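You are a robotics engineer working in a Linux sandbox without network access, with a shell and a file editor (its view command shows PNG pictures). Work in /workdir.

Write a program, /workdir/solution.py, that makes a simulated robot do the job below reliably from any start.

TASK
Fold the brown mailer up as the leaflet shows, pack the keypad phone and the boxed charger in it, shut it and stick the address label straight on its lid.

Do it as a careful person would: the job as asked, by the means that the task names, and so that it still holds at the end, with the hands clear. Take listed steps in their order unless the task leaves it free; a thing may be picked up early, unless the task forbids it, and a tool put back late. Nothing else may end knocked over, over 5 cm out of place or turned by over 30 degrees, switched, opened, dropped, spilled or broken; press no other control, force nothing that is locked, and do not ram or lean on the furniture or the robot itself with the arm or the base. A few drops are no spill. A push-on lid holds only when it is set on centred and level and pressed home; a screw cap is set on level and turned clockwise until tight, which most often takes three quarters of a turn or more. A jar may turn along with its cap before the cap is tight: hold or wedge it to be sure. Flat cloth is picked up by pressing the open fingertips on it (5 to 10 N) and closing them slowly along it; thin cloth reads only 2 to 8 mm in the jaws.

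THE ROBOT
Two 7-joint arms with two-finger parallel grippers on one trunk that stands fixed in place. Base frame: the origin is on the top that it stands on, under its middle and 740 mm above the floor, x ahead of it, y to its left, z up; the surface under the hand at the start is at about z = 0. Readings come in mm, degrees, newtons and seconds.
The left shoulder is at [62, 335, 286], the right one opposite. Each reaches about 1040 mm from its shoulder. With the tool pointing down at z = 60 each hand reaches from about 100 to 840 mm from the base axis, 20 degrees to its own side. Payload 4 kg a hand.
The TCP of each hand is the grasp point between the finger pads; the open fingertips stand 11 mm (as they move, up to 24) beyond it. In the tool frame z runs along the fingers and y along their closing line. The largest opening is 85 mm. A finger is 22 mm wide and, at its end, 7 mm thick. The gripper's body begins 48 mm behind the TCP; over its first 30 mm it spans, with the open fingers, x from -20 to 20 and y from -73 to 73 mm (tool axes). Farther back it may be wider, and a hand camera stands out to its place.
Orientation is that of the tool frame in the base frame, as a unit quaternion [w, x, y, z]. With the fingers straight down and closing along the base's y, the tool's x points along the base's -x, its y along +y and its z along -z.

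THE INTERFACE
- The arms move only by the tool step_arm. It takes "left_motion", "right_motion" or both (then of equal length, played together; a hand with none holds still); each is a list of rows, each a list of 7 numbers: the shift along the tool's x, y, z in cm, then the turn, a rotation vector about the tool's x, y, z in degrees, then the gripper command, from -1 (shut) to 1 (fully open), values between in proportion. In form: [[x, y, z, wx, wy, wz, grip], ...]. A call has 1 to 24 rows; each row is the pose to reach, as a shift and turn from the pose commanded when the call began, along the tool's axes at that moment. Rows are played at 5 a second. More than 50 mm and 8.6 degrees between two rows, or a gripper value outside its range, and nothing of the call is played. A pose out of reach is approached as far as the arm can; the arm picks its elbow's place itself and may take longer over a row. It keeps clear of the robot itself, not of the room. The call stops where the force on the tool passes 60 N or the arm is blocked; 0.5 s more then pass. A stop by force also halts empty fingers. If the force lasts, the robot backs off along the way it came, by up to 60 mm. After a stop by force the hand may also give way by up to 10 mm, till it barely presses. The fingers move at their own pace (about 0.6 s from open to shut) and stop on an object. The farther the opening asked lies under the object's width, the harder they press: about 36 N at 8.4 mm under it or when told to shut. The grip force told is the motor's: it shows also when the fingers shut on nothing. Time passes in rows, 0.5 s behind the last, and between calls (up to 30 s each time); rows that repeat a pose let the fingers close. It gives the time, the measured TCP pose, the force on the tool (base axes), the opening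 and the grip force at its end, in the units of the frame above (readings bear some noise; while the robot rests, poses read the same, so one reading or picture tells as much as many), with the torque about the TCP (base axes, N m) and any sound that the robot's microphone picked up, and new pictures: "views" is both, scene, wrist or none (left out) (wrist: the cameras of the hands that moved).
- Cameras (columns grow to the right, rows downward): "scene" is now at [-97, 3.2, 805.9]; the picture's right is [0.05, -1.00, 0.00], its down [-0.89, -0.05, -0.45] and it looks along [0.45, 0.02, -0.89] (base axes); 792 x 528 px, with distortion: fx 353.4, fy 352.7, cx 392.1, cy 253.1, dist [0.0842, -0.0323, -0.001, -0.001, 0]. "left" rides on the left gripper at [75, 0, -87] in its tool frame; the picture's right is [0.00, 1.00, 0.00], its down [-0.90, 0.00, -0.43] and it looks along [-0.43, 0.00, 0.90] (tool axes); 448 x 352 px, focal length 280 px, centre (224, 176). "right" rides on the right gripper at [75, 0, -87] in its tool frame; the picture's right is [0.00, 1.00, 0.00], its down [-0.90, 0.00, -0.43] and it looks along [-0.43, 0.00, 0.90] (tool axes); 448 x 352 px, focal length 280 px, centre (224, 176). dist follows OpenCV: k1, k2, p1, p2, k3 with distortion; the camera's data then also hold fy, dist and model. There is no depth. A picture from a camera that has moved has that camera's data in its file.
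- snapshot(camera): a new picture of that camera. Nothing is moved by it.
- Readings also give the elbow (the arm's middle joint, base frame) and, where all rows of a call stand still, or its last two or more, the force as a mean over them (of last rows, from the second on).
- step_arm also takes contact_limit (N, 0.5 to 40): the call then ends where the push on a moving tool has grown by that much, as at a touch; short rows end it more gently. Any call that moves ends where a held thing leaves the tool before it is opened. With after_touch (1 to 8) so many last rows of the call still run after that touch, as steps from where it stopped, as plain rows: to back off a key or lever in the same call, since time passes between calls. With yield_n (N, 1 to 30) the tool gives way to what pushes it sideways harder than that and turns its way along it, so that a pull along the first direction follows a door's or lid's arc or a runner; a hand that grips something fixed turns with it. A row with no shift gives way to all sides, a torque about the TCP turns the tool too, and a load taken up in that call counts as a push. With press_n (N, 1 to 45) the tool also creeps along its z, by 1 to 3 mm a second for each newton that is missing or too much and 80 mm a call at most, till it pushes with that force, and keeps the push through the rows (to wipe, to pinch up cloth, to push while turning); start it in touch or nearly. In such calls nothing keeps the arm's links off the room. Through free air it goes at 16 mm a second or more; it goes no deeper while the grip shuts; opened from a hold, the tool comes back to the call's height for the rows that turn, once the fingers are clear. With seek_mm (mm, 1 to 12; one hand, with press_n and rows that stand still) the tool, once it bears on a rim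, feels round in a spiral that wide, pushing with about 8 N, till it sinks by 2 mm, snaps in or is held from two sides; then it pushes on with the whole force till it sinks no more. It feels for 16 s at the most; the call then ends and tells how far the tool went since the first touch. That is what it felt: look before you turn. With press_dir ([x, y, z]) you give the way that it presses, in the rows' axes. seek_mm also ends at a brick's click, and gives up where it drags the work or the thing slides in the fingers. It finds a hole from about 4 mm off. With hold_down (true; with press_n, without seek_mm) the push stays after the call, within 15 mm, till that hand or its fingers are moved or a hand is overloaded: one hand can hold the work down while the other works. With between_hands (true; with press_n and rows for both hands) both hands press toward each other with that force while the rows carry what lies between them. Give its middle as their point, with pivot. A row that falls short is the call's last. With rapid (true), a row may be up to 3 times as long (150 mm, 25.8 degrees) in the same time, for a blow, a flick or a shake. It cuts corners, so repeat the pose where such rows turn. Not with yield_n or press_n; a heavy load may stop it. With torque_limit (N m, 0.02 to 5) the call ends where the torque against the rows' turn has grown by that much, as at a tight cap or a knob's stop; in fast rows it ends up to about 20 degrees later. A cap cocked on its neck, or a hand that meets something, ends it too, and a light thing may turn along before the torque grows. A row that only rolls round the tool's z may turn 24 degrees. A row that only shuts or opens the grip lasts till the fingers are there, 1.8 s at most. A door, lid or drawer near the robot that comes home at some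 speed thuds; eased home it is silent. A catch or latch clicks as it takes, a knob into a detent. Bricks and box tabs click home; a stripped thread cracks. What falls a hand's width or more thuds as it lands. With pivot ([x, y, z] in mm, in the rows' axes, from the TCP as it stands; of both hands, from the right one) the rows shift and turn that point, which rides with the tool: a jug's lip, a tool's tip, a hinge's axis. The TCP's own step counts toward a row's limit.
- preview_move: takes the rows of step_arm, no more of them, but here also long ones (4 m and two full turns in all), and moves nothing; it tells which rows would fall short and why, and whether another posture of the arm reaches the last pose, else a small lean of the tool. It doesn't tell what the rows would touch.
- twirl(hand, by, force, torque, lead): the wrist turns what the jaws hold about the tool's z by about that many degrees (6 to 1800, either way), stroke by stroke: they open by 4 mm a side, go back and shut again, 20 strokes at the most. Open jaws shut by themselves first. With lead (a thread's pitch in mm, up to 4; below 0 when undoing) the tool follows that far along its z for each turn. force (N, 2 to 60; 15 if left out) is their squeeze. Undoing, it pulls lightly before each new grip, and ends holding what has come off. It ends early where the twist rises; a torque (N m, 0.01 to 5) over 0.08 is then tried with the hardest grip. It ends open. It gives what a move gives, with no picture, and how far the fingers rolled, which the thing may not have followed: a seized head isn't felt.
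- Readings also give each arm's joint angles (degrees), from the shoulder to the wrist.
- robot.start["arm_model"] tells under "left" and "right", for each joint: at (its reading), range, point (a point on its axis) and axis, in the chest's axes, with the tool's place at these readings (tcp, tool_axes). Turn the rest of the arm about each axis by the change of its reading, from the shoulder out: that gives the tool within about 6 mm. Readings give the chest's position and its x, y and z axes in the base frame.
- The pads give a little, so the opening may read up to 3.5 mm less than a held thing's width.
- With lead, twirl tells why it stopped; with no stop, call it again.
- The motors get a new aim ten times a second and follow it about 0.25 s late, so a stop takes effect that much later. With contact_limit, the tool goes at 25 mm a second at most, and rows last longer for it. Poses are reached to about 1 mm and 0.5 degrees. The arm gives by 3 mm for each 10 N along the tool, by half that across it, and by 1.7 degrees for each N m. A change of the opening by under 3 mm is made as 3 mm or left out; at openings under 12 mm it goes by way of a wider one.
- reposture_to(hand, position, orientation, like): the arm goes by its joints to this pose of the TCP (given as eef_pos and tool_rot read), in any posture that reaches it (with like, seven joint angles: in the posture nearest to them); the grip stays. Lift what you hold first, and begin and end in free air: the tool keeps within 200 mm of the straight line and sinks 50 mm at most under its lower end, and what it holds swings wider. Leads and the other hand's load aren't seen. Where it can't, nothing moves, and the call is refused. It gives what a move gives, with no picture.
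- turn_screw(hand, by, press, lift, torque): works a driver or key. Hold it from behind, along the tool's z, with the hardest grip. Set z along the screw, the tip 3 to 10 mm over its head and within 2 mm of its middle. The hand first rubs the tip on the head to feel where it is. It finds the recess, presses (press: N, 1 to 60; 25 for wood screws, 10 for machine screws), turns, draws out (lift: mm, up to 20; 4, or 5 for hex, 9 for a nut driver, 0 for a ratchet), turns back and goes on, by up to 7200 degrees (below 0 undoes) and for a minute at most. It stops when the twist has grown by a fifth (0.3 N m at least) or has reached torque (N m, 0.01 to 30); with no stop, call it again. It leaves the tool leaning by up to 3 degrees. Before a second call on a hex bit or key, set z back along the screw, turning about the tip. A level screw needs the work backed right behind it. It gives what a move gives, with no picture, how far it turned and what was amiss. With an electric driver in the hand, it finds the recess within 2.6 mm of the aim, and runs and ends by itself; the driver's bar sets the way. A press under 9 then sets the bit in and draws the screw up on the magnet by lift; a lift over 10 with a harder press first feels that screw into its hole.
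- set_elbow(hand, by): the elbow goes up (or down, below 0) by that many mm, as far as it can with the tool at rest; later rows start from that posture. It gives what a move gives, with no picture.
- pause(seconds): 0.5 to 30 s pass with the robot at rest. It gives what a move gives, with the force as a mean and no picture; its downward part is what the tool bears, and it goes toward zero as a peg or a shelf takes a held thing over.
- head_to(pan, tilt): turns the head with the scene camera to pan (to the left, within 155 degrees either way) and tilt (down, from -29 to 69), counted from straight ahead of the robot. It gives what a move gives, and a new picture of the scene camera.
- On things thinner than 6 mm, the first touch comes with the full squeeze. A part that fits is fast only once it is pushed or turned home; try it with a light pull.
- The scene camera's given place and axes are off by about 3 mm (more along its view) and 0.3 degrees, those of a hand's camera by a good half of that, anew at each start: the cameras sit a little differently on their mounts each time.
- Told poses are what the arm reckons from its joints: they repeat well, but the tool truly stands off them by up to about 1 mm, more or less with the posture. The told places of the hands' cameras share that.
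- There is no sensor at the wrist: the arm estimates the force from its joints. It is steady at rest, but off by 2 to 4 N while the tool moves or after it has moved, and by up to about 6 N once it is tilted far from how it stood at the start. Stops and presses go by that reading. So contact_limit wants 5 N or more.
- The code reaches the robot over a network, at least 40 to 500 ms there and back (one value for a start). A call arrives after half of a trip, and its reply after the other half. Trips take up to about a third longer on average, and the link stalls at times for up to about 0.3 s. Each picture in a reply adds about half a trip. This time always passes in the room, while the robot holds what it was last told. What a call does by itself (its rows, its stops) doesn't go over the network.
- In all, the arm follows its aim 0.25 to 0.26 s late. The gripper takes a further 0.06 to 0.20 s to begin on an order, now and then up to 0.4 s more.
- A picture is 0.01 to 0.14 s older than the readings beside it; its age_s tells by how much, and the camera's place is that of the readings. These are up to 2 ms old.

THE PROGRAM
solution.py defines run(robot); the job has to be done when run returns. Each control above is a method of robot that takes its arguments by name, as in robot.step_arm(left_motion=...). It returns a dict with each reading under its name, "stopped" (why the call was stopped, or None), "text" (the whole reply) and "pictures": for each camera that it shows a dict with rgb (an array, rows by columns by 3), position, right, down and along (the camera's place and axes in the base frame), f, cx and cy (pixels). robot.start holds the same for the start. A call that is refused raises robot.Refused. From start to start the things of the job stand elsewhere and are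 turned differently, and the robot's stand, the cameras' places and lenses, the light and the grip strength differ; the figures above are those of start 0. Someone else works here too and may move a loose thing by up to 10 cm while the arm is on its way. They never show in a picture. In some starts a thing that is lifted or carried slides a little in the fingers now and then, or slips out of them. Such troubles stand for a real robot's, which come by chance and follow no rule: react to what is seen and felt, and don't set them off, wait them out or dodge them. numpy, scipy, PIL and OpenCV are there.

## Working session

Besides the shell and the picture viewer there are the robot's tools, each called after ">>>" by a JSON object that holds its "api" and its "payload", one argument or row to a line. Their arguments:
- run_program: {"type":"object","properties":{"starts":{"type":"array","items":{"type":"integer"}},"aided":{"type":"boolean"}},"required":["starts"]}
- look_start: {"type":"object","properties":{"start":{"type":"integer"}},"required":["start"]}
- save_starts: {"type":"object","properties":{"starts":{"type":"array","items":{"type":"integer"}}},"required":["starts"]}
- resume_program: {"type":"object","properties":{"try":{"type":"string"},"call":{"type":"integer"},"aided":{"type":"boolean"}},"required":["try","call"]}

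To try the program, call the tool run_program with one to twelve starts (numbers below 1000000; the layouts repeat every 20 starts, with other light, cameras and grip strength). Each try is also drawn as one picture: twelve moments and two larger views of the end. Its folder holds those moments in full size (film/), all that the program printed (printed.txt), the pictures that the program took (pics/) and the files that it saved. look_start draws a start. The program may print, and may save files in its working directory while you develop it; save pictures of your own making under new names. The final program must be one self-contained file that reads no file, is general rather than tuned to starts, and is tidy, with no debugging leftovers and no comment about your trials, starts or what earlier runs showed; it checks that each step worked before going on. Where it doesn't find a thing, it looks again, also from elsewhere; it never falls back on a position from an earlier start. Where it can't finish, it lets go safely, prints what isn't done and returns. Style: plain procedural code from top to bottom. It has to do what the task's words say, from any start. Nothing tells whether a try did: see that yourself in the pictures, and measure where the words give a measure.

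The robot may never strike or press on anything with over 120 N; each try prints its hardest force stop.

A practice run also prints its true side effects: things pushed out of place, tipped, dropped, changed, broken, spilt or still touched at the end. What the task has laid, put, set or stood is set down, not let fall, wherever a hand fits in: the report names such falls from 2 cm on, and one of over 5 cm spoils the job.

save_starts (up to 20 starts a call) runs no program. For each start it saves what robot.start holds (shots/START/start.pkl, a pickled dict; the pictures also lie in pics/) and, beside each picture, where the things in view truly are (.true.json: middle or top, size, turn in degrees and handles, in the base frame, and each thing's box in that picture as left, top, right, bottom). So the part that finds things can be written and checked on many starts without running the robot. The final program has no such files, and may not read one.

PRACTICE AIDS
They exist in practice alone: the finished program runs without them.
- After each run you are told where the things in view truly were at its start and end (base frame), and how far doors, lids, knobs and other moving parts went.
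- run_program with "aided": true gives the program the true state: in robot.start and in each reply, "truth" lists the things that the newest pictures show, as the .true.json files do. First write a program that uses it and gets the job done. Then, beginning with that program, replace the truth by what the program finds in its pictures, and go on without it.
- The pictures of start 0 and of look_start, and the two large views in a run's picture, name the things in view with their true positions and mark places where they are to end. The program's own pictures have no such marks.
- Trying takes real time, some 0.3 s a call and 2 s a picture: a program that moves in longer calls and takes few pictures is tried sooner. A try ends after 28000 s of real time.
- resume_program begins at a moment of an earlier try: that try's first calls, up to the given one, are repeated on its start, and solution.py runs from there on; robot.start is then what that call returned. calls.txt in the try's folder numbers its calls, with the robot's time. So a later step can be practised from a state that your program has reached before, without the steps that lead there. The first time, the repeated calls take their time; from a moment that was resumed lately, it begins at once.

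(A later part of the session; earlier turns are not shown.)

>>> {"api": "run_program", "payload": {
  "starts": [247,296,292,301,305,306,309,310,314,319,300,313],
  "aided": true
}}

```text
start 247: the program ran to its end; ended at 1048 s after 599 calls; force stops 0; side effects: none; picture: runs/066_start247/film.png
truly, at the start (base frame, mm): brown mailer middle [287.0, 155.0, 2.0], turned 9.0 degrees; keypad phone middle [501.0, 317.0, 8.0], turned 97.0 degrees; brown mailer inside top [286.0, 159.0, 3.0], turned 9.0 degrees; boxed charger middle [543.0, 492.0, 12.0], turned 147.0 degrees; address label middle [158.0, -158.0, 75.0], turned -157.0 degrees; brown mailer right front ear middle [417.0, 90.0, 2.0], turned to -0.0 degrees (shut 90.0, open 0.0); brown mailer front wall middle [300.0, 70.0, 2.0], turned to 0.0 degrees (shut 90.0, open 0.0); brown mailer right outer wall middle [415.0, 175.0, 2.0], turned to -0.0 degrees (shut 90.0, open 0.0); brown mailer right wall top middle [450.0, 180.0, 2.0], turned to 0.0 degrees (shut 90.0, open 0.0); brown mailer left front ear middle [183.0, 53.0, 2.0], turned to -0.0 degrees (shut 90.0, open 0.0); brown mailer right inner wall middle [484.0, 186.0, 2.0], turned to 0.0 degrees (shut 90.0, open 0.0); label feeder middle [173.0, -192.0, 38.0], turned -157.0 degrees; brown mailer right back ear middle [391.0, 256.0, 2.0], turned to 0.0 degrees (shut 90.0, open 0.0); brown mailer left outer wall middle [159.0, 134.0, 2.0], turned to -0.0 degrees (shut 90.0, open 0.0); brown mailer back wall middle [274.0, 239.0, 2.0], turned to -0.0 degrees (shut 90.0, open 0.0); brown mailer left wall top middle [124.0, 129.0, 2.0], turned to 0.0 degrees (shut 90.0, open 0.0)
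truly, at the end (base frame, mm): address label middle [394.0, 10.0, 64.0], turned -89.0 degrees; brown mailer right wall top middle [395.0, 97.0, 64.0], turned to 92.7 degrees (shut 90.0, open 0.0); brown mailer left wall top middle [398.0, -93.0, 65.0], turned to 89.1 degrees (shut 90.0, open 0.0); brown mailer right outer wall middle [395.0, 101.0, 33.0], turned to 89.6 degrees (shut 90.0, open 0.0); brown mailer right inner wall middle [395.0, 94.0, 33.0], turned to 86.6 degrees (shut 90.0, open 0.0); brown mailer left outer wall middle [398.0, -96.0, 33.0], turned to 89.6 degrees (shut 90.0, open 0.0); brown mailer left lid wing middle [397.0, -85.0, 39.0], turned to 89.1 degrees (shut 90.0, open 0.0); label feeder middle [173.0, -192.0, 38.0], turned -157.0 degrees; brown mailer left inner wall middle [398.0, -89.0, 34.0], turned to 90.3 degrees (shut 90.0, open 0.0); brown mailer lid middle [396.0, 2.0, 62.0], turned to 91.0 degrees (shut 90.0, open 0.0); brown mailer back wall middle [343.0, 1.0, 33.0], turned to 91.2 degrees (shut 90.0, open 0.0); brown mailer front wall middle [451.0, 3.0, 33.0], turned to 89.2 degrees (shut 90.0, open 0.0)
truly, parts that move: brown mailer right front ear turns from 90 (shut) to 0 (open) degrees: -0 at the start, -6.4 to 160.2 on the way, 89.5 at the end; brown mailer front wall turns from 90 (shut) to 0 (open) degrees: 0 at the start, 0 to 138 on the way, 89.2 at the end; brown mailer right outer wall turns from 90 (shut) to 0 (open) degrees: -0 at the start, -0.1 to 90.4 on the way, 89.6 at the end; brown mailer right wall top turns from 90 (shut) to 0 (open) degrees: 0 at the start, -0.9 to 94.6 on the way, 92.7 at the end; brown mailer left front ear turns from 90 (shut) to 0 (open) degrees: -0 at the start, -6.4 to 159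 on the way, 89.5 at the end; brown mailer right inner wall turns from 90 (shut) to 0 (open) degrees: 0 at the start, 0 to 109.3 on the way, 86.6 at the end; brown mailer right back ear turns from 90 (shut) to 0 (open) degrees: 0 at the start, -39.8 to 162.1 on the way, 89.2 at the end; brown mailer left outer wall turns from 90 (shut) to 0 (open) degrees: -0 at the start, -0 to 90.4 on the way, 89.6 at the end
Trying again: the fold did not set
Done.

start 296: the program ran to its end; ended at 1259 s after 629 calls; force stops 0; side effects: none; picture: runs/066_start296/film.png
truly, at the start (base frame, mm): brown mailer middle [400.0, 33.0, 2.0], turned -102.0 degrees; keypad phone middle [161.0, 197.0, 8.0], turned -154.0 degrees; brown mailer inside top [404.0, 32.0, 3.0], turned -102.0 degrees; boxed charger middle [180.0, 412.0, 12.0], turned -1.0 degrees; address label middle [179.0, -230.0, 75.0], turned -118.0 degrees; leaflet middle [639.0, 406.0, 133.0], turned -89.0 degrees; brown mailer right back ear middle [457.0, -101.0, 2.0], turned to 0.0 degrees (shut 90.0, open 0.0); brown mailer right outer wall middle [372.0, -94.0, 2.0], turned to -0.0 degrees (shut 90.0, open 0.0); brown mailer right lid wing middle [542.0, -111.0, 2.0], turned to 0.0 degrees (shut 90.0, open 0.0); brown mailer right wall top middle [365.0, -128.0, 2.0], turned to 0.0 degrees (shut 90.0, open 0.0); brown mailer back wall middle [484.0, 15.0, 2.0], turned to -0.0 degrees (shut 90.0, open 0.0); brown mailer left inner wall middle [443.0, 227.0, 2.0], turned to 0.0 degrees (shut 90.0, open 0.0); brown mailer right inner wall middle [358.0, -162.0, 2.0], turned to 0.0 degrees (shut 90.0, open 0.0); brown mailer lid middle [566.0, -3.0, 2.0], turned to -0.0 degrees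 (shut 90.0, open 0.0); brown mailer left wall top middle [435.0, 194.0, 2.0], turned to 0.0 degrees (shut 90.0, open 0.0); brown mailer right front ear middle [293.0, -65.0, 2.0], turned to -0.0 degrees (shut 90.0, open 0.0)
truly, at the end (base frame, mm): address label middle [414.0, -1.0, 64.0], turned -92.0 degrees; brown mailer left wall top middle [412.0, -99.0, 65.0], turned to 89.3 degrees (shut 90.0, open 0.0); brown mailer right wall top middle [417.0, 91.0, 65.0], turned to 87.2 degrees (shut 90.0, open 0.0); brown mailer left outer wall middle [411.0, -102.0, 33.0], turned to 89.6 degrees (shut 90.0, open 0.0); brown mailer left lid wing middle [411.0, -91.0, 39.0], turned to 89.1 degrees (shut 90.0, open 0.0); brown mailer left inner wall middle [412.0, -95.0, 34.0], turned to 90.1 degrees (shut 90.0, open 0.0); brown mailer right outer wall middle [417.0, 95.0, 33.0], turned to 89.6 degrees (shut 90.0, open 0.0); brown mailer right lid wing middle [415.0, 80.0, 39.0], turned to 97.6 degrees (shut 90.0, open 0.0); brown mailer right inner wall middle [417.0, 88.0, 34.0], turned to 92.1 degrees (shut 90.0, open 0.0); brown mailer left front ear middle [442.0, -100.0, 32.0], turned to 89.5 degrees (shut 90.0, open 0.0); label feeder middle [212.0, -248.0, 38.0], turned -118.0 degrees; brown mailer right front ear middle [447.0, 90.0, 32.0], turned to 89.5 degrees (shut 90.0, open 0.0); brown mailer lid middle [414.0, -4.0, 62.0], turned to 91.2 degrees (shut 90.0, open 0.0); brown mailer back wall middle [361.0, -2.0, 33.0], turned to 91.2 degrees (shut 90.0, open 0.0); brown mailer tuck flap middle [466.0, -5.0, 32.0], turned to 88.4 degrees (shut 90.0, open 0.0); brown mailer front wall middle [469.0, -5.0, 33.0], turned to 89.2 degrees (shut 90.0, open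 0.0)
truly, parts that move: brown mailer right back ear turns from 90 (shut) to 0 (open) degrees: 0 at the start, -47.6 to 164.9 on the way, 89.4 at the end; brown mailer right outer wall turns from 90 (shut) to 0 (open) degrees: -0 at the start, -0 to 90.5 on the way, 89.6 at the end; brown mailer right lid wing turns from 90 (shut) to 0 (open) degrees: 0 at the start, -0.9 to 167.7 on the way, 97.6 at the end; brown mailer right wall top turns from 90 (shut) to 0 (open) degrees: 0 at the start, -0.8 to 93.4 on the way, 87.2 at the end; brown mailer back wall turns from 90 (shut) to 0 (open) degrees: -0 at the start, -0.1 to 153.1 on the way, 91.2 at the end; brown mailer left inner wall turns from 90 (shut) to 0 (open) degrees: 0 at the start, 0 to 109.4 on the way, 90.1 at the end; brown mailer right inner wall turns from 90 (shut) to 0 (open) degrees: 0 at the start, 0 to 102.5 on the way, 92.1 at the end; brown mailer lid turns from 90 (shut) to 0 (open) degrees: -0 at the start, -54.7 to 91.5 on the way, 91.2 at the end
Trying again: the fold did not set
Done.

start 292: the program ran to its end; ended at 1093 s after 620 calls; force stops 0; side effects: none; picture: runs/066_start292/film.png
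truly, at the start (base frame, mm): brown mailer middle [241.0, 40.0, 2.0], turned -173.0 degrees; keypad phone middle [362.0, 196.0, 8.0], turned 0.0 degrees; brown mailer inside top [241.0, 36.0, 3.0], turned -173.0 degrees; boxed charger middle [270.0, 282.0, 12.0], turned -172.0 degrees; address label middle [435.0, -404.0, 75.0], turned -99.0 degrees; leaflet middle [645.0, 304.0, 133.0], turned -91.0 degrees; brown mailer left lid wing middle [371.0, -114.0, 2.0], turned to 0.0 degrees (shut 90.0, open 0.0); brown mailer left inner wall middle [438.0, 65.0, 2.0], turned to 0.0 degrees (shut 90.0, open 0.0); brown mailer left front ear middle [348.0, 139.0, 2.0], turned to -0.0 degrees (shut 90.0, open 0.0); brown mailer left wall top middle [404.0, 61.0, 2.0], turned to 0.0 degrees (shut 90.0, open 0.0); brown mailer left back ear middle [369.0, -28.0, 2.0], turned to 0.0 degrees (shut 90.0, open 0.0); brown mailer tuck flap middle [272.0, -207.0, 2.0], turned to -0.0 degrees (shut 90.0, open 0.0); brown mailer lid middle [262.0, -128.0, 2.0], turned to -0.0 degrees (shut 90.0, open 0.0); brown mailer left outer wall middle [370.0, 57.0, 2.0], turned to -0.0 degrees (shut 90.0, open 0.0); label feeder middle [472.0, -409.0, 38.0], turned -99.0 degrees; brown mailer back wall middle [252.0, -45.0, 2.0], turned to -0.0 degrees (shut 90.0, open 0.0)
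truly, at the end (base frame, mm): brown mailer middle [353.0, -2.0, 2.0], turned 80.0 degrees; address label middle [356.0, 6.0, 64.0], turned -100.0 degrees; brown mailer left wall top middle [337.0, -96.0, 65.0], turned to 87.1 degrees (shut 90.0, open 0.0); brown mailer right wall top middle [369.0, 92.0, 65.0], turned to 90.7 degrees (shut 90.0, open 0.0); brown mailer left outer wall middle [337.0, -99.0, 33.0], turned to 89.6 degrees (shut 90.0, open 0.0); brown mailer right outer wall middle [370.0, 95.0, 33.0], turned to 89.6 degrees (shut 90.0, open 0.0); brown mailer left lid wing middle [338.0, -86.0, 40.0], turned to 94.9 degrees (shut 90.0, open 0.0); brown mailer right inner wall middle [368.0, 88.0, 33.0], turned to 88.7 degrees (shut 90.0, open 0.0); brown mailer lid middle [353.0, -2.0, 63.0], turned to 90.9 degrees (shut 90.0, open 0.0); label feeder middle [472.0, -409.0, 38.0], turned -99.0 degrees; brown mailer front wall middle [407.0, -11.0, 33.0], turned to 89.2 degrees (shut 90.0, open 0.0); brown mailer tuck flap middle [404.0, -11.0, 33.0], turned to 88.7 degrees (shut 90.0, open 0.0); brown mailer back wall middle [301.0, 7.0, 33.0], turned to 91.2 degrees (shut 90.0, open 0.0); leaflet middle [645.0, 304.0, 133.0], turned -91.0 degrees
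truly, parts that move: brown mailer left lid wing turns from 90 (shut) to 0 (open) degrees: 0 at the start, 0 to 163.6 on the way, 94.9 at the end; brown mailer left inner wall turns from 90 (shut) to 0 (open) degrees: 0 at the start, 0 to 110.8 on the way, 92.3 at the end; brown mailer left front ear turns from 90 (shut) to 0 (open) degrees: -0 at the start, -7.3 to 159.8 on the way, 89.5 at the end; brown mailer left wall top turns from 90 (shut) to 0 (open) degrees: 0 at the start, 0 to 92.9 on the way, 87.1 at the end; brown mailer left back ear turns from 90 (shut) to 0 (open) degrees: 0 at the start, -48.4 to 158.2 on the way, 89.5 at the end; brown mailer tuck flap turns from 90 (shut) to 0 (open) degrees: -0 at the start, -0 to 140.8 on the way, 88.7 at the end; brown mailer lid turns from 90 (shut) to 0 (open) degrees: -0 at the start, -51.2 to 91.5 on the way, 90.9 at the end; brown mailer left outer wall turns from 90 (shut) to 0 (open) degrees: -0 at the start, -0.2 to 90.4 on the way, 89.6 at the end
Trying again: the fold did not set
Done.

start 301: the program ran to its end; ended at 959 s after 536 calls; force stops 0; side effects: none; picture: runs/066_start301/film.png
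truly, at the start (base frame, mm): brown mailer middle [349.0, 45.0, 2.0], turned 157.0 degrees; keypad phone middle [338.0, 489.0, 8.0], turned 8.0 degrees; brown mailer inside top [347.0, 42.0, 3.0], turned 157.0 degrees; boxed charger middle [409.0, 345.0, 12.0], turned 83.0 degrees; address label middle [433.0, -237.0, 75.0], turned -90.0 degrees; leaflet middle [641.0, 465.0, 133.0], turned -90.0 degrees; brown mailer left back ear middle [425.0, -79.0, 2.0], turned to 0.0 degrees (shut 90.0, open 0.0); brown mailer left outer wall middle [469.0, -6.0, 2.0], turned to -0.0 degrees (shut 90.0, open 0.0); brown mailer left wall top middle [501.0, -19.0, 2.0], turned to 0.0 degrees (shut 90.0, open 0.0); brown mailer left inner wall middle [532.0, -33.0, 2.0], turned to 0.0 degrees (shut 90.0, open 0.0); label feeder middle [470.0, -237.0, 38.0], turned -90.0 degrees; brown mailer left lid wing middle [384.0, -154.0, 2.0], turned to 0.0 degrees (shut 90.0, open 0.0); brown mailer back wall middle [315.0, -33.0, 2.0], turned to -0.0 degrees (shut 90.0, open 0.0); brown mailer left front ear middle [491.0, 76.0, 2.0], turned to -0.0 degrees (shut 90.0, open 0.0); brown mailer lid middle [282.0, -111.0, 2.0], turned to -0.0 degrees (shut 90.0, open 0.0); brown mailer front wall middle [382.0, 124.0, 2.0], turned to 0.0 degrees (shut 90.0, open 0.0)
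truly, at the end (base frame, mm): address label middle [351.0, 19.0, 64.0], turned -98.0 degrees; brown mailer right wall top middle [364.0, 104.0, 65.0], turned to 90.8 degrees (shut 90.0, open 0.0); brown mailer left wall top middle [336.0, -84.0, 65.0], turned to 90.6 degrees (shut 90.0, open 0.0); label feeder middle [470.0, -237.0, 38.0], turned -90.0 degrees; brown mailer right outer wall middle [364.0, 108.0, 33.0], turned to 89.6 degrees (shut 90.0, open 0.0); brown mailer right lid wing middle [361.0, 93.0, 39.0], turned to 98.2 degrees (shut 90.0, open 0.0); brown mailer right inner wall middle [363.0, 101.0, 33.0], turned to 88.6 degrees (shut 90.0, open 0.0); brown mailer left outer wall middle [336.0, -87.0, 33.0], turned to 89.6 degrees (shut 90.0, open 0.0); brown mailer left lid wing middle [337.0, -74.0, 39.0], turned to 95.4 degrees (shut 90.0, open 0.0); brown mailer left inner wall middle [337.0, -80.0, 34.0], turned to 88.8 degrees (shut 90.0, open 0.0); brown mailer lid middle [350.0, 10.0, 62.0], turned to 91.2 degrees (shut 90.0, open 0.0); brown mailer back wall middle [297.0, 18.0, 33.0], turned to 91.2 degrees (shut 90.0, open 0.0); brown mailer front wall middle [404.0, 2.0, 33.0], turned to 89.2 degrees (shut 90.0, open 0.0); leaflet middle [641.0, 465.0, 133.0], turned -90.0 degrees
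truly, parts that move: brown mailer left back ear turns from 90 (shut) to 0 (open) degrees: 0 at the start, -49.7 to 159.2 on the way, 89.5 at the end; brown mailer left outer wall turns from 90 (shut) to 0 (open) degrees: -0 at the start, -0 to 90.4 on the way, 89.6 at the end; brown mailer left wall top turns from 90 (shut) to 0 (open) degrees: 0 at the start, 0 to 93.7 on the way, 90.6 at the end; brown mailer left inner wall turns from 90 (shut) to 0 (open) degrees: 0 at the start, 0 to 109.7 on the way, 88.8 at the end; brown mailer left lid wing turns from 90 (shut) to 0 (open) degrees: 0 at the start, 0 to 166.2 on the way, 95.4 at the end; brown mailer back wall turns from 90 (shut) to 0 (open) degrees: -0 at the start, -0.1 to 153.7 on the way, 91.2 at the end; brown mailer left front ear turns from 90 (shut) to 0 (open) degrees: -0 at the start, -8.4 to 159.7 on the way, 89.6 at the end; brown mailer lid turns from 90 (shut) to 0 (open) degrees: -0 at the start, -51.9 to 91.5 on the way, 91.2 at the end
Done.

start 305: the program ran to its end; ended at 599 s after 327 calls; force stops 0; side effects: none; picture: runs/066_start305/film.png
truly, at the start (base frame, mm): brown mailer middle [344.0, 218.0, 2.0], turned -84.0 degrees; keypad phone middle [167.0, 581.0, 8.0], turned 146.0 degrees; brown mailer inside top [348.0, 219.0, 3.0], turned -84.0 degrees; boxed charger middle [375.0, 647.0, 12.0], turned -42.0 degrees; address label middle [240.0, -131.0, 75.0], turned -54.0 degrees; leaflet middle [616.0, 592.0, 133.0], turned -97.0 degrees; brown mailer right wall top middle [362.0, 55.0, 2.0], turned to 0.0 degrees (shut 90.0, open 0.0); brown mailer right outer wall middle [358.0, 89.0, 2.0], turned to -0.0 degrees (shut 90.0, open 0.0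); brown mailer right inner wall middle [365.0, 20.0, 2.0], turned to 0.0 degrees (shut 90.0, open 0.0); brown mailer right back ear middle [440.0, 109.0, 2.0], turned to 0.0 degrees (shut 90.0, open 0.0); brown mailer right front ear middle [273.0, 91.0, 2.0], turned to -0.0 degrees (shut 90.0, open 0.0); label feeder middle [270.0, -109.0, 38.0], turned -54.0 degrees; brown mailer right lid wing middle [525.0, 127.0, 2.0], turned to 0.0 degrees (shut 90.0, open 0.0); brown mailer left inner wall middle [323.0, 416.0, 2.0], turned to 0.0 degrees (shut 90.0, open 0.0); brown mailer back wall middle [429.0, 228.0, 2.0], turned to -0.0 degrees (shut 90.0, open 0.0); brown mailer front wall middle [259.0, 209.0, 2.0], turned to 0.0 degrees (shut 90.0, open 0.0)
truly, at the end (base frame, mm): brown mailer middle [507.0, 25.0, 2.0], turned 92.0 degrees; keypad phone middle [167.0, 581.0, 8.0], turned 146.0 degrees; brown mailer inside top [503.0, 25.0, 3.0], turned 92.0 degrees; address label middle [240.0, -131.0, 75.0], turned -54.0 degrees; brown mailer right front ear middle [558.0, 145.0, 32.0], turned to -1.0 degrees (shut 90.0, open 0.0); brown mailer front wall middle [561.0, 26.0, 33.0], turned to 90.0 degrees (shut 90.0, open 0.0); brown mailer right lid wing middle [446.0, 133.0, 117.0], turned to 0.2 degrees (shut 90.0, open 0.0); brown mailer tuck flap middle [476.0, 24.0, 174.0], turned to 81.9 degrees (shut 90.0, open 0.0); brown mailer left lid wing middle [453.0, -87.0, 117.0], turned to 0.9 degrees (shut 90.0, open 0.0); brown mailer lid middle [449.0, 23.0, 117.0], turned to 0.7 degrees (shut 90.0, open 0.0); brown mailer left wall top middle [510.0, -71.0, 66.0], turned to 70.0 degrees (shut 90.0, open 0.0); brown mailer right outer wall middle [503.0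, 155.0, 2.0], turned to 0.3 degrees (shut 90.0, open 0.0); brown mailer right back ear middle [441.0, 141.0, 31.0], turned to -17.5 degrees (shut 90.0, open 0.0); brown mailer back wall middle [452.0, 23.0, 33.0], turned to 87.9 degrees (shut 90.0, open 0.0); brown mailer right wall top middle [502.0, 190.0, 2.0], turned to 0.1 degrees (shut 90.0, open 0.0); brown mailer left front ear middle [540.0, -69.0, 32.0], turned to 89.5 degrees (shut 90.0, open 0.0)
truly, parts that move: brown mailer right wall top turns from 90 (shut) to 0 (open) degrees: 0 at the start, -0.8 to 0.1 on the way, 0.1 at the end; brown mailer right outer wall turns from 90 (shut) to 0 (open) degrees: -0 at the start, -0 to 1 on the way, 0.3 at the end; brown mailer right inner wall turns from 90 (shut) to 0 (open) degrees: 0 at the start, 0 to 0.9 on the way, 0.6 at the end; brown mailer right back ear turns from 90 (shut) to 0 (open) degrees: 0 at the start, -41.7 to 0.2 on the way, -17.5 at the end; brown mailer right front ear turns from 90 (shut) to 0 (open) degrees: -0 at the start, -1.9 to -0 on the way, -1 at the end; brown mailer right lid wing turns from 90 (shut) to 0 (open) degrees: 0 at the start, 0 to 0.3 on the way, 0.2 at the end; brown mailer left inner wall turns from 90 (shut) to 0 (open) degrees: 0 at the start, 0 to 109.2 on the way, 105.8 at the end; brown mailer back wall turns from 90 (shut) to 0 (open) degrees: -0 at the start, -0.1 to 151.6 on the way, 87.9 at the end
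Trying again: the side wall's tabs did not click home
Trying again: the side wall's tabs did not click home
Stopped: the side wall's tabs did not click home. Not done: folding one side, folding the other side, placing the mailer, packing the phone, packing the charger, shutting the lid, laying the label, pressing the label, clearing the hands.

start 306: the program ran to its end; ended at 1215 s after 599 calls; force stops 0; side effects: none; picture: runs/066_start306/film.png
truly, at the start (base frame, mm): brown mailer middle [347.0, -177.0, 2.0], turned -128.0 degrees; keypad phone middle [174.0, 26.0, 8.0], turned 175.0 degrees; brown mailer inside top [351.0, -180.0, 3.0], turned -128.0 degrees; boxed charger middle [369.0, 63.0, 12.0], turned -30.0 degrees; address label middle [191.0, -515.0, 75.0], turned -89.0 degrees; brown mailer left outer wall middle [428.0, -76.0, 2.0], turned to -0.0 degrees (shut 90.0, open 0.0); brown mailer left wall top middle [450.0, -48.0, 2.0], turned to 0.0 degrees (shut 90.0, open 0.0); brown mailer left back ear middle [487.0, -137.0, 2.0], turned to 0.0 degrees (shut 90.0, open 0.0); brown mailer left inner wall middle [471.0, -21.0, 2.0], turned to 0.0 degrees (shut 90.0, open 0.0); brown mailer left front ear middle [355.0, -32.0, 2.0], turned to -0.0 degrees (shut 90.0, open 0.0); brown mailer left lid wing middle [549.0, -197.0, 2.0], turned to 0.0 degrees (shut 90.0, open 0.0); brown mailer right lid wing middle [412.0, -369.0, 2.0], turned to 0.0 degrees (shut 90.0, open 0.0); brown mailer back wall middle [415.0, -231.0, 2.0], turned to -0.0 degrees (shut 90.0, open 0.0); brown mailer front wall middle [281.0, -124.0, 2.0], turned to 0.0 degrees (shut 90.0, open 0.0); brown mailer lid middle [480.0, -283.0,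 2.0], turned to -0.0 degrees (shut 90.0, open 0.0); label feeder middle [228.0, -515.0, 38.0], turned -89.0 degrees
truly, at the end (base frame, mm): address label middle [395.0, 8.0, 64.0], turned 91.0 degrees; brown mailer right wall top middle [393.0, 96.0, 65.0], turned to 87.1 degrees (shut 90.0, open 0.0); brown mailer left wall top middle [396.0, -94.0, 65.0], turned to 87.6 degrees (shut 90.0, open 0.0); brown mailer right outer wall middle [393.0, 99.0, 33.0], turned to 89.6 degrees (shut 90.0, open 0.0); brown mailer left outer wall middle [396.0, -98.0, 33.0], turned to 89.6 degrees (shut 90.0, open 0.0); brown mailer right lid wing middle [392.0, 84.0, 39.0], turned to 98.4 degrees (shut 90.0, open 0.0); brown mailer left lid wing middle [395.0, -84.0, 39.0], turned to 94.9 degrees (shut 90.0, open 0.0); brown mailer right inner wall middle [393.0, 92.0, 34.0], turned to 92.2 degrees (shut 90.0, open 0.0); brown mailer left inner wall middle [396.0, -91.0, 34.0], turned to 91.7 degrees (shut 90.0, open 0.0); brown mailer lid middle [394.0, 1.0, 62.0], turned to 91.2 degrees (shut 90.0, open 0.0); leaflet middle [624.0, 198.0, 133.0], turned -94.0 degrees; brown mailer back wall middle [341.0, 0.0, 33.0], turned to 91.2 degrees (shut 90.0, open 0.0); brown mailer tuck flap middle [446.0, 2.0, 32.0], turned to 88.4 degrees (shut 90.0, open 0.0); brown mailer front wall middle [449.0, 2.0, 33.0], turned to 89.2 degrees (shut 90.0, open 0.0); label feeder middle [229.0, -515.0, 38.0], turned -89.0 degrees
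truly, parts that move: brown mailer left outer wall turns from 90 (shut) to 0 (open) degrees: -0 at the start, -0 to 90.4 on the way, 89.6 at the end; brown mailer left wall top turns from 90 (shut) to 0 (open) degrees: 0 at the start, 0 to 91.6 on the way, 87.6 at the end; brown mailer left back ear turns from 90 (shut) to 0 (open) degrees: 0 at the start, -46.6 to 154.8 on the way, 89.5 at the end; brown mailer left inner wall turns from 90 (shut) to 0 (open) degrees: 0 at the start, 0 to 110.6 on the way, 91.7 at the end; brown mailer left front ear turns from 90 (shut) to 0 (open) degrees: -0 at the start, -7.8 to 158.8 on the way, 89.6 at the end; brown mailer left lid wing turns from 90 (shut) to 0 (open) degrees: 0 at the start, 0 to 163.4 on the way, 94.9 at the end; brown mailer right lid wing turns from 90 (shut) to 0 (open) degrees: 0 at the start, -0.4 to 168.6 on the way, 98.4 at the end; brown mailer back wall turns from 90 (shut) to 0 (open) degrees: -0 at the start, -0.2 to 152.8 on the way, 91.2 at the end
Trying again: the fold did not set
Done.

start 309: the program ran to its end; ended at 1202 s after 711 calls; force stops 1, the hardest at 60 N; side effects: none; picture: runs/066_start309/film.png
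truly, at the start (base frame, mm): brown mailer middle [289.0, -53.0, 2.0], turned 6.0 degrees; keypad phone middle [301.0, 284.0, 8.0], turned -151.0 degrees; brown mailer inside top [288.0, -49.0, 3.0], turned 6.0 degrees; boxed charger middle [430.0, 212.0, 12.0], turned 46.0 degrees; address label middle [436.0, -305.0, 75.0], turned -102.0 degrees; label feeder middle [472.0, -313.0, 38.0], turned -102.0 degrees; brown mailer right front ear middle [415.0, -125.0, 2.0], turned to -0.0 degrees (shut 90.0, open 0.0); leaflet middle [620.0, 261.0, 133.0], turned -91.0 degrees; brown mailer right lid wing middle [381.0, 127.0, 2.0], turned to 0.0 degrees (shut 90.0, open 0.0); brown mailer right inner wall middle [487.0, -33.0, 2.0], turned to 0.0 degrees (shut 90.0, open 0.0); brown mailer right wall top middle [453.0, -36.0, 2.0], turned to 0.0 degrees (shut 90.0, open 0.0); brown mailer tuck flap middle [263.0, 195.0, 2.0], turned to -0.0 degrees (shut 90.0, open 0.0); brown mailer right outer wall middle [418.0, -40.0, 2.0], turned to -0.0 degrees (shut 90.0, open 0.0); brown mailer lid middle [271.0, 115.0, 2.0], turned to -0.0 degrees (shut 90.0, open 0.0); brown mailer right back ear middle [398.0, 43.0, 2.0], turned to 0.0 degrees (shut 90.0, open 0.0); brown mailer front wall middle [297.0, -138.0, 2.0], turned to 0.0 degrees (shut 90.0, open 0.0)
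truly, at the end (base frame, mm): address label middle [395.0, 9.0, 64.0], turned -90.0 degrees; brown mailer left wall top middle [395.0, -98.0, 65.0], turned to 86.9 degrees (shut 90.0, open 0.0); brown mailer right wall top middle [393.0, 92.0, 65.0], turned to 86.3 degrees (shut 90.0, open 0.0); brown mailer left outer wall middle [395.0, -101.0, 33.0], turned to 89.6 degrees (shut 90.0, open 0.0); brown mailer left lid wing middle [394.0, -88.0, 39.0], turned to 95.6 degrees (shut 90.0, open 0.0); brown mailer left inner wall middle [395.0, -94.0, 34.0], turned to 92.4 degrees (shut 90.0, open 0.0); label feeder middle [472.0, -313.0, 38.0], turned -102.0 degrees; brown mailer right outer wall middle [393.0, 96.0, 33.0], turned to 89.6 degrees (shut 90.0, open 0.0); brown mailer right inner wall middle [394.0, 88.0, 34.0], turned to 93.0 degrees (shut 90.0, open 0.0); brown mailer lid middle [394.0, -3.0, 62.0], turned to 91.0 degrees (shut 90.0, open 0.0); leaflet middle [620.0, 261.0, 133.0], turned -91.0 degrees; brown mailer back wall middle [341.0, -3.0, 33.0], turned to 91.2 degrees (shut 90.0, open 0.0); brown mailer tuck flap middle [446.0, -3.0, 32.0], turned to 88.6 degrees (shut 90.0, open 0.0); brown mailer front wall middle [449.0, -3.0, 33.0], turned to 89.2 degrees (shut 90.0, open 0.0)
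truly, parts that move: brown mailer right front ear turns from 90 (shut) to 0 (open) degrees: -0 at the start, -9.2 to 160.7 on the way, 89.5 at the end; brown mailer right lid wing turns from 90 (shut) to 0 (open) degrees: 0 at the start, -0.7 to 171.9 on the way, 100.9 at the end; brown mailer right inner wall turns from 90 (shut) to 0 (open) degrees: 0 at the start, 0 to 109.3 on the way, 93 at the end; brown mailer right wall top turns from 90 (shut) to 0 (open) degrees: 0 at the start, -0.8 to 92.8 on the way, 86.3 at the end; brown mailer tuck flap turns from 90 (shut) to 0 (open) degrees: -0 at the start, -0 to 140.9 on the way, 88.6 at the end; brown mailer right outer wall turns from 90 (shut) to 0 (open) degrees: -0 at the start, -0 to 90.5 on the way, 89.6 at the end; brown mailer lid turns from 90 (shut) to 0 (open) degrees: -0 at the start, -53.1 to 91.5 on the way, 91 at the end; brown mailer right back ear turns from 90 (shut) to 0 (open) degrees: 0 at the start, -48.3 to 162.4 on the way, 93.9 at the end
Trying again: stopped in row 1 (right hand): the force on the tool passed its limit at 60 N (the readings are from after the stop); the commanded pose is now the measured one
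Trying again: the fold did not set
Trying again: the wing stood on edge between the fingers
Done.

start 310: the program ran to its end; ended at 1172 s after 578 calls; force stops 0; side effects: none; picture: runs/066_start310/film.png
truly, at the start (base frame, mm): brown mailer middle [242.0, 54.0, 2.0], turned -56.0 degrees; keypad phone middle [284.0, 304.0, 8.0], turned 1.0 degrees; brown mailer inside top [245.0, 56.0, 3.0], turned -56.0 degrees; boxed charger middle [424.0, 341.0, 12.0], turned 26.0 degrees; address label middle [202.0, -310.0, 75.0], turned -57.0 degrees; leaflet middle [635.0, 405.0, 133.0], turned -91.0 degrees; brown mailer right back ear middle [378.0, 2.0, 2.0], turned to 0.0 degrees (shut 90.0, open 0.0); brown mailer right inner wall middle [353.0, -111.0, 2.0], turned to 0.0 degrees (shut 90.0, open 0.0); brown mailer right lid wing middle [444.0, 57.0, 2.0], turned to 0.0 degrees (shut 90.0, open 0.0); brown mailer right wall top middle [334.0, -83.0, 2.0], turned to 0.0 degrees (shut 90.0, open 0.0); brown mailer right outer wall middle [314.0, -54.0, 2.0], turned to -0.0 degrees (shut 90.0, open 0.0); brown mailer back wall middle [313.0, 102.0, 2.0], turned to -0.0 degrees (shut 90.0, open 0.0); brown mailer right front ear middle [238.0, -91.0, 2.0], turned to -0.0 degrees (shut 90.0, open 0.0); brown mailer lid middle [383.0, 149.0, 2.0], turned to -0.0 degrees (shut 90.0, open 0.0); brown mailer tuck flap middle [449.0, 193.0, 2.0], turned to -0.0 degrees (shut 90.0, open 0.0); brown mailer left lid wing middle [321.0, 240.0, 2.0], turned to 0.0 degrees (shut 90.0, open 0.0)
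truly, at the end (base frame, mm): address label middle [413.0, 11.0, 64.0], turned -88.0 degrees; brown mailer right wall top middle [408.0, 98.0, 64.0], turned to 92.1 degrees (shut 90.0, open 0.0); brown mailer left wall top middle [415.0, -92.0, 65.0], turned to 86.4 degrees (shut 90.0, open 0.0); brown mailer right outer wall middle [408.0, 101.0, 33.0], turned to 89.6 degrees (shut 90.0, open 0.0); brown mailer right lid wing middle [407.0, 87.0, 39.0], turned to 97.6 degrees (shut 90.0, open 0.0); brown mailer right inner wall middle [408.0, 94.0, 33.0], turned to 87.3 degrees (shut 90.0, open 0.0); brown mailer left outer wall middle [415.0, -96.0, 33.0], turned to 89.6 degrees (shut 90.0, open 0.0); brown mailer left lid wing middle [414.0, -84.0, 39.0], turned to 89.1 degrees (shut 90.0, open 0.0); label feeder middle [233.0, -290.0, 38.0], turned -57.0 degrees; brown mailer left inner wall middle [415.0, -88.0, 34.0], turned to 92.9 degrees (shut 90.0, open 0.0); brown mailer lid middle [411.0, 3.0, 62.0], turned to 91.2 degrees (shut 90.0, open 0.0); brown mailer back wall middle [358.0, 1.0, 33.0], turned to 91.2 degrees (shut 90.0, open 0.0); brown mailer tuck flap middle [463.0, 5.0, 32.0], turned to 88.4 degrees (shut 90.0, open 0.0); brown mailer front wall middle [466.0, 5.0, 33.0], turned to 89.2 degrees (shut 90.0, open 0.0); leaflet middle [635.0, 405.0, 133.0], turned -91.0 degrees
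truly, parts that move: brown mailer right back ear turns from 90 (shut) to 0 (open) degrees: 0 at the start, -44.9 to 161.2 on the way, 89.2 at the end; brown mailer right inner wall turns from 90 (shut) to 0 (open) degrees: 0 at the start, 0 to 110.4 on the way, 87.3 at the end; brown mailer right lid wing turns from 90 (shut) to 0 (open) degrees: 0 at the start, -0.3 to 167.4 on the way, 97.6 at the end; brown mailer right wall top turns from 90 (shut) to 0 (open) degrees: 0 at the start, -0.8 to 93.8 on the way, 92.1 at the end; brown mailer right outer wall turns from 90 (shut) to 0 (open) degrees: -0 at the start, -0 to 90.5 on the way, 89.6 at the end; brown mailer back wall turns from 90 (shut) to 0 (open) degrees: -0 at the start, -0.1 to 152.4 on the way, 91.2 at the end; brown mailer right front ear turns from 90 (shut) to 0 (open) degrees: -0 at the start, -6.7 to 161.9 on the way, 89.6 at the end; brown mailer lid turns from 90 (shut) to 0 (open) degrees: -0 at the start, -35.3 to 91.5 on the way, 91.2 at the end
Trying again: the fold did not set
Done.

start 314: the program ran to its end; ended at 1159 s after 596 calls; force stops 0; side effects: none; picture: runs/066_start314/film.png
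truly, at the start (base frame, mm): brown mailer middle [274.0, -85.0, 2.0], turned -14.0 degrees; keypad phone middle [138.0, 167.0, 8.0], turned -103.0 degrees; brown mailer inside top [275.0, -81.0, 3.0], turned -14.0 degrees; boxed charger middle [465.0, 278.0, 12.0], turned 69.0 degrees; address label middle [422.0, -349.0, 75.0], turned -77.0 degrees; brown mailer right lid wing middle [423.0, 52.0, 2.0], turned to 0.0 degrees (shut 90.0, open 0.0); label feeder middle [458.0, -340.0, 38.0], turned -77.0 degrees; brown mailer tuck flap middle [336.0, 157.0, 2.0], turned to -0.0 degrees (shut 90.0, open 0.0); brown mailer lid middle [317.0, 79.0, 2.0], turned to -0.0 degrees (shut 90.0, open 0.0); brown mailer right back ear middle [410.0, -33.0, 2.0], turned to 0.0 degrees (shut 90.0, open 0.0); brown mailer right inner wall middle [467.0, -135.0, 2.0], turned to 0.0 degrees (shut 90.0, open 0.0); brown mailer right wall top middle [434.0, -126.0, 2.0], turned to 0.0 degrees (shut 90.0, open 0.0); brown mailer right front ear middle [369.0, -196.0, 2.0], turned to -0.0 degrees (shut 90.0, open 0.0); brown mailer back wall middle [296.0, -2.0, 2.0], turned to -0.0 degrees (shut 90.0, open 0.0); brown mailer right outer wall middle [400.0, -118.0, 2.0], turned to -0.0 degrees (shut 90.0, open 0.0); leaflet middle [641.0, 315.0, 133.0], turned -90.0 degrees
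truly, at the end (base frame, mm): address label middle [356.0, 11.0, 64.0], turned 80.0 degrees; brown mailer right wall top middle [370.0, 97.0, 65.0], turned to 87.0 degrees (shut 90.0, open 0.0); brown mailer left wall top middle [339.0, -91.0, 65.0], turned to 83.4 degrees (shut 90.0, open 0.0); brown mailer right outer wall middle [371.0, 100.0, 33.0], turned to 89.6 degrees (shut 90.0, open 0.0); brown mailer right inner wall middle [369.0, 93.0, 34.0], turned to 92.4 degrees (shut 90.0, open 0.0); brown mailer left outer wall middle [338.0, -94.0, 33.0], turned to 89.6 degrees (shut 90.0, open 0.0); brown mailer left lid wing middle [340.0, -81.0, 39.0], turned to 94.8 degrees (shut 90.0, open 0.0); brown mailer left inner wall middle [339.0, -87.0, 34.0], turned to 95.9 degrees (shut 90.0, open 0.0); label feeder middle [458.0, -340.0, 38.0], turned -77.0 degrees; brown mailer lid middle [354.0, 3.0, 63.0], turned to 90.9 degrees (shut 90.0, open 0.0); brown mailer front wall middle [408.0, -6.0, 33.0], turned to 89.2 degrees (shut 90.0, open 0.0); brown mailer tuck flap middle [405.0, -5.0, 33.0], turned to 88.7 degrees (shut 90.0, open 0.0); brown mailer back wall middle [302.0, 12.0, 33.0], turned to 91.2 degrees (shut 90.0, open 0.0); leaflet middle [641.0, 315.0, 133.0], turned -90.0 degrees
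truly, parts that move: brown mailer right lid wing turns from 90 (shut) to 0 (open) degrees: 0 at the start, 0 to 168.5 on the way, 99.3 at the end; brown mailer tuck flap turns from 90 (shut) to 0 (open) degrees: -0 at the start, -0 to 140.2 on the way, 88.7 at the end; brown mailer lid turns from 90 (shut) to 0 (open) degrees: -0 at the start, -53.2 to 91.5 on the way, 90.9 at the end; brown mailer right back ear turns from 90 (shut) to 0 (open) degrees: 0 at the start, -52.8 to 164.3 on the way, 95.7 at the end; brown mailer right inner wall turns from 90 (shut) to 0 (open) degrees: 0 at the start, 0 to 110.7 on the way, 92.4 at the end; brown mailer right wall top turns from 90 (shut) to 0 (open) degrees: 0 at the start, -1 to 93.1 on the way, 87 at the end; brown mailer right front ear turns from 90 (shut) to 0 (open) degrees: -0 at the start, -8 to 162.2 on the way, 89.5 at the end; brown mailer back wall turns from 90 (shut) to 0 (open) degrees: -0 at the start, -0.1 to 154.6 on the way, 91.2 at the end
Trying again: the fold did not set
Done.

start 319: the program ran to its end; ended at 1296 s after 622 calls; force stops 0; side effects: none; picture: runs/066_start319/film.png
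truly, at the start (base frame, mm): brown mailer middle [315.0, 219.0, 2.0], turned 65.0 degrees; keypad phone middle [247.0, 473.0, 8.0], turned 1.0 degrees; brown mailer inside top [311.0, 220.0, 3.0], turned 65.0 degrees; boxed charger middle [425.0, 512.0, 12.0], turned -100.0 degrees; address label middle [203.0, -204.0, 75.0], turned -124.0 degrees; leaflet middle [632.0, 484.0, 133.0], turned -91.0 degrees; brown mailer right inner wall middle [400.0, 398.0, 2.0], turned to 0.0 degrees (shut 90.0, open 0.0); brown mailer right wall top middle [386.0, 367.0, 2.0], turned to 0.0 degrees (shut 90.0, open 0.0); brown mailer right outer wall middle [371.0, 336.0, 2.0], turned to -0.0 degrees (shut 90.0, open 0.0); brown mailer right front ear middle [442.0, 290.0, 2.0], turned to -0.0 degrees (shut 90.0, open 0.0); brown mailer right back ear middle [290.0, 362.0, 2.0], turned to 0.0 degrees (shut 90.0, open 0.0); brown mailer left front ear middle [340.0, 75.0, 2.0], turned to -0.0 degrees (shut 90.0, open 0.0); brown mailer left outer wall middle [259.0, 101.0, 2.0], turned to -0.0 degrees (shut 90.0, open 0.0); brown mailer front wall middle [392.0, 182.0, 2.0], turned to 0.0 degrees (shut 90.0, open 0.0); brown mailer left wall top middle [244.0, 70.0, 2.0], turned to 0.0 degrees (shut 90.0, open 0.0); brown mailer left inner wall middle [229.0, 39.0, 2.0], turned to 0.0 degrees (shut 90.0, open 0.0)
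truly, at the end (base frame, mm): address label middle [412.0, 4.0, 65.0], turned -90.0 degrees; brown mailer left wall top middle [412.0, -98.0, 65.0], turned to 90.5 degrees (shut 90.0, open 0.0); brown mailer right wall top middle [412.0, 92.0, 65.0], turned to 86.2 degrees (shut 90.0, open 0.0); label feeder middle [234.0, -224.0, 38.0], turned -124.0 degrees; brown mailer left outer wall middle [412.0, -101.0, 33.0], turned to 89.6 degrees (shut 90.0, open 0.0); brown mailer left lid wing middle [411.0, -88.0, 40.0], turned to 95.5 degrees (shut 90.0, open 0.0); brown mailer right outer wall middle [412.0, 96.0, 33.0], turned to 89.6 degrees (shut 90.0, open 0.0); brown mailer left inner wall middle [412.0, -94.0, 34.0], turned to 88.8 degrees (shut 90.0, open 0.0); brown mailer right lid wing middle [412.0, 80.0, 40.0], turned to 98.9 degrees (shut 90.0, open 0.0); brown mailer right inner wall middle [412.0, 88.0, 34.0], turned to 93.1 degrees (shut 90.0, open 0.0); brown mailer left front ear middle [443.0, -98.0, 32.0], turned to 89.5 degrees (shut 90.0, open 0.0); brown mailer right front ear middle [443.0, 92.0, 32.0], turned to 89.5 degrees (shut 90.0, open 0.0); brown mailer lid middle [412.0, -3.0, 63.0], turned to 90.4 degrees (shut 90.0, open 0.0); brown mailer back wall middle [359.0, -3.0, 33.0], turned to 91.2 degrees (shut 90.0, open 0.0); brown mailer tuck flap middle [464.0, -3.0, 33.0], turned to 89.2 degrees (shut 90.0, open 0.0); brown mailer front wall middle [467.0, -3.0, 33.0], turned to 89.2 degrees (shut 90.0, open 0.0)
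truly, parts that move: brown mailer right inner wall turns from 90 (shut) to 0 (open) degrees: 0 at the start, 0 to 109.8 on the way, 93.1 at the end; brown mailer right wall top turns from 90 (shut) to 0 (open) degrees: 0 at the start, -0.8 to 92.7 on the way, 86.2 at the end; brown mailer right outer wall turns from 90 (shut) to 0 (open) degrees: -0 at the start, -0 to 90.4 on the way, 89.6 at the end; brown mailer right front ear turns from 90 (shut) to 0 (open) degrees: -0 at the start, -4.1 to 157.6 on the way, 89.5 at the end; brown mailer right back ear turns from 90 (shut) to 0 (open) degrees: 0 at the start, -40.9 to 167.2 on the way, 89.5 at the end; brown mailer left front ear turns from 90 (shut) to 0 (open) degrees: -0 at the start, -4.1 to 160.8 on the way, 89.5 at the end; brown mailer left outer wall turns from 90 (shut) to 0 (open) degrees: -0 at the start, -0 to 90.4 on the way, 89.6 at the end; brown mailer front wall turns from 90 (shut) to 0 (open) degrees: 0 at the start, 0 to 136.8 on the way, 89.2 at the end
Trying again: the fold did not set
Trying again: stopped in row 5 (left hand): the force on the tool changed by as much as was asked; the commanded pose now lies on the row's line, as far along as the tool got
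Done.

start 300: the program ran to its end; ended at 1306 s after 647 calls; force stops 0; side effects: none; picture: runs/066_start300/film.png
truly, at the start (base frame, mm): brown mailer middle [214.0, 145.0, 2.0], turned -125.0 degrees; keypad phone middle [553.0, 226.0, 8.0], turned -118.0 degrees; brown mailer inside top [218.0, 143.0, 3.0], turned -125.0 degrees; boxed charger middle [470.0, 371.0, 12.0], turned -157.0 degrees; address label middle [132.0, -198.0, 75.0], turned -117.0 degrees; brown mailer tuck flap middle [418.0, 0.0, 2.0], turned to -0.0 degrees (shut 90.0, open 0.0); brown mailer lid middle [352.0, 47.0, 2.0], turned to -0.0 degrees (shut 90.0, open 0.0); brown mailer right lid wing middle [289.0, -43.0, 2.0], turned to 0.0 degrees (shut 90.0, open 0.0); brown mailer back wall middle [284.0, 95.0, 2.0], turned to -0.0 degrees (shut 90.0, open 0.0); brown mailer left inner wall middle [330.0, 307.0, 2.0], turned to 0.0 degrees (shut 90.0, open 0.0); brown mailer left lid wing middle [416.0, 136.0, 2.0], turned to 0.0 degrees (shut 90.0, open 0.0); brown mailer left wall top middle [310.0, 279.0, 2.0], turned to 0.0 degrees (shut 90.0, open 0.0); brown mailer right back ear middle [214.0, 0.0, 2.0], turned to 0.0 degrees (shut 90.0, open 0.0); brown mailer left outer wall middle [290.0, 251.0, 2.0], turned to -0.0 degrees (shut 90.0, open 0.0); brown mailer left back ear middle [352.0, 193.0, 2.0], turned to 0.0 degrees (shut 90.0, open 0.0); brown mailer left front ear middle [215.0, 291.0, 2.0], turned to -0.0 degrees (shut 90.0, open 0.0)
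truly, at the end (base frame, mm): address label middle [367.0, 55.0, 65.0], turned -87.0 degrees; brown mailer right wall top middle [366.0, 145.0, 64.0], turned to 91.9 degrees (shut 90.0, open 0.0); brown mailer right lid wing middle [366.0, 135.0, 40.0], turned to 93.7 degrees (shut 90.0, open 0.0); brown mailer right outer wall middle [366.0, 149.0, 33.0], turned to 89.6 degrees (shut 90.0, open 0.0); brown mailer right inner wall middle [366.0, 141.0, 33.0], turned to 87.4 degrees (shut 90.0, open 0.0); brown mailer lid middle [369.0, 50.0, 63.0], turned to 90.4 degrees (shut 90.0, open 0.0); brown mailer left wall top middle [372.0, -45.0, 65.0], turned to 86.7 degrees (shut 90.0, open 0.0); brown mailer left outer wall middle [372.0, -48.0, 33.0], turned to 89.6 degrees (shut 90.0, open 0.0); brown mailer left lid wing middle [371.0, -37.0, 40.0], turned to 89.1 degrees (shut 90.0, open 0.0); brown mailer tuck flap middle [420.0, 51.0, 34.0], turned to 89.2 degrees (shut 90.0, open 0.0); brown mailer front wall middle [423.0, 52.0, 33.0], turned to 89.1 degrees (shut 90.0, open 0.0); brown mailer left inner wall middle [371.0, -41.0, 34.0], turned to 92.6 degrees (shut 90.0, open 0.0); brown mailer back wall middle [316.0, 49.0, 33.0], turned to 91.2 degrees (shut 90.0, open 0.0); label feeder middle [165.0, -215.0, 38.0], turned -117.0 degrees; leaflet middle [746.0, 123.0, 133.0], turned -135.0 degrees
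truly, parts that move: brown mailer tuck flap turns from 90 (shut) to 0 (open) degrees: -0 at the start, -0 to 139.8 on the way, 89.2 at the end; brown mailer lid turns from 90 (shut) to 0 (open) degrees: -0 at the start, -51.3 to 91.5 on the way, 90.4 at the end; brown mailer right lid wing turns from 90 (shut) to 0 (open) degrees: 0 at the start, -0.1 to 165.3 on the way, 93.7 at the end; brown mailer back wall turns from 90 (shut) to 0 (open) degrees: -0 at the start, -0.1 to 151.3 on the way, 91.2 at the end; brown mailer left inner wall turns from 90 (shut) to 0 (open) degrees: 0 at the start, 0 to 110.7 on the way, 92.6 at the end; brown mailer left lid wing turns from 90 (shut) to 0 (open) degrees: 0 at the start, 0 to 166.8 on the way, 89.1 at the end; brown mailer left wall top turns from 90 (shut) to 0 (open) degrees: 0 at the start, 0 to 93.3 on the way, 86.7 at the end; brown mailer right back ear turns from 90 (shut) to 0 (open) degrees: 0 at the start, -40.5 to 163.3 on the way, 89.2 at the end
Trying again: the fold did not set
Done.

start 313: the program ran to its end; ended at 1200 s after 614 calls; force stops 0; side effects: none; picture: runs/066_start313/film.png
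truly, at the start (base frame, mm): brown mailer middle [331.0, 19.0, 2.0], turned -179.0 degrees; keypad phone middle [299.0, 226.0, 8.0], turned 157.0 degrees; brown mailer inside top [331.0, 15.0, 3.0], turned -179.0 degrees; boxed charger middle [455.0, 311.0, 12.0], turned -82.0 degrees; address label middle [395.0, -414.0, 75.0], turned -92.0 degrees; brown mailer left lid wing middle [445.0, -147.0, 2.0], turned to 0.0 degrees (shut 90.0, open 0.0); brown mailer left front ear middle [447.0, 106.0, 2.0], turned to -0.0 degrees (shut 90.0, open 0.0); brown mailer lid middle [335.0, -150.0, 2.0], turned to -0.0 degrees (shut 90.0, open 0.0); brown mailer tuck flap middle [337.0, -230.0, 2.0], turned to -0.0 degrees (shut 90.0, open 0.0); brown mailer front wall middle [328.0, 105.0, 2.0], turned to 0.0 degrees (shut 90.0, open 0.0); brown mailer left back ear middle [451.0, -62.0, 2.0], turned to 0.0 degrees (shut 90.0, open 0.0); leaflet middle [646.0, 304.0, 133.0], turned -90.0 degrees; brown mailer back wall middle [333.0, -66.0, 2.0], turned to -0.0 degrees (shut 90.0, open 0.0); brown mailer left outer wall middle [461.0, 23.0, 2.0], turned to -0.0 degrees (shut 90.0, open 0.0); brown mailer left wall top middle [495.0, 24.0, 2.0], turned to 0.0 degrees (shut 90.0, open 0.0); label feeder middle [432.0, -415.0, 38.0], turned -92.0 degrees
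truly, at the end (base frame, mm): address label middle [391.0, 8.0, 64.0], turned 89.0 degrees; brown mailer left wall top middle [391.0, -97.0, 64.0], turned to 91.2 degrees (shut 90.0, open 0.0); brown mailer right wall top middle [394.0, 93.0, 65.0], turned to 91.0 degrees (shut 90.0, open 0.0); brown mailer left outer wall middle [391.0, -100.0, 33.0], turned to 89.6 degrees (shut 90.0, open 0.0); brown mailer left lid wing middle [391.0, -87.0, 39.0], turned to 95.2 degrees (shut 90.0, open 0.0); brown mailer right outer wall middle [394.0, 97.0, 33.0], turned to 89.6 degrees (shut 90.0, open 0.0); brown mailer left inner wall middle [391.0, -93.0, 33.0], turned to 88.1 degrees (shut 90.0, open 0.0); brown mailer right lid wing middle [393.0, 82.0, 39.0], turned to 97.4 degrees (shut 90.0, open 0.0); brown mailer right inner wall middle [394.0, 90.0, 33.0], turned to 88.4 degrees (shut 90.0, open 0.0); brown mailer lid middle [392.0, -2.0, 62.0], turned to 91.0 degrees (shut 90.0, open 0.0); label feeder middle [433.0, -415.0, 38.0], turned -92.0 degrees; brown mailer back wall middle [339.0, -1.0, 33.0], turned to 91.2 degrees (shut 90.0, open 0.0); brown mailer tuck flap middle [444.0, -3.0, 32.0], turned to 88.6 degrees (shut 90.0, open 0.0); brown mailer front wall middle [447.0, -3.0, 33.0], turned to 89.2 degrees (shut 90.0, open 0.0); leaflet middle [646.0, 304.0, 133.0], turned -90.0 degrees
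truly, parts that move: brown mailer left lid wing turns from 90 (shut) to 0 (open) degrees: 0 at the start, 0 to 164 on the way, 95.2 at the end; brown mailer left front ear turns from 90 (shut) to 0 (open) degrees: -0 at the start, -7.2 to 158.7 on the way, 89.6 at the end; brown mailer lid turns from 90 (shut) to 0 (open) degrees: -0 at the start, -51.6 to 91.4 on the way, 91 at the end; brown mailer tuck flap turns from 90 (shut) to 0 (open) degrees: -0 at the start, -0 to 140.2 on the way, 88.6 at the end; brown mailer front wall turns from 90 (shut) to 0 (open) degrees: 0 at the start, 0 to 138.4 on the way, 89.2 at the end; brown mailer left back ear turns from 90 (shut) to 0 (open) degrees: 0 at the start, -46 to 158.6 on the way, 89.5 at the end; brown mailer back wall turns from 90 (shut) to 0 (open) degrees: -0 at the start, -0.1 to 152.7 on the way, 91.2 at the end; brown mailer left outer wall turns from 90 (shut) to 0 (open) degrees: -0 at the start, -0 to 90.4 on the way, 89.6 at the end
Trying again: the fold did not set
Done.
```

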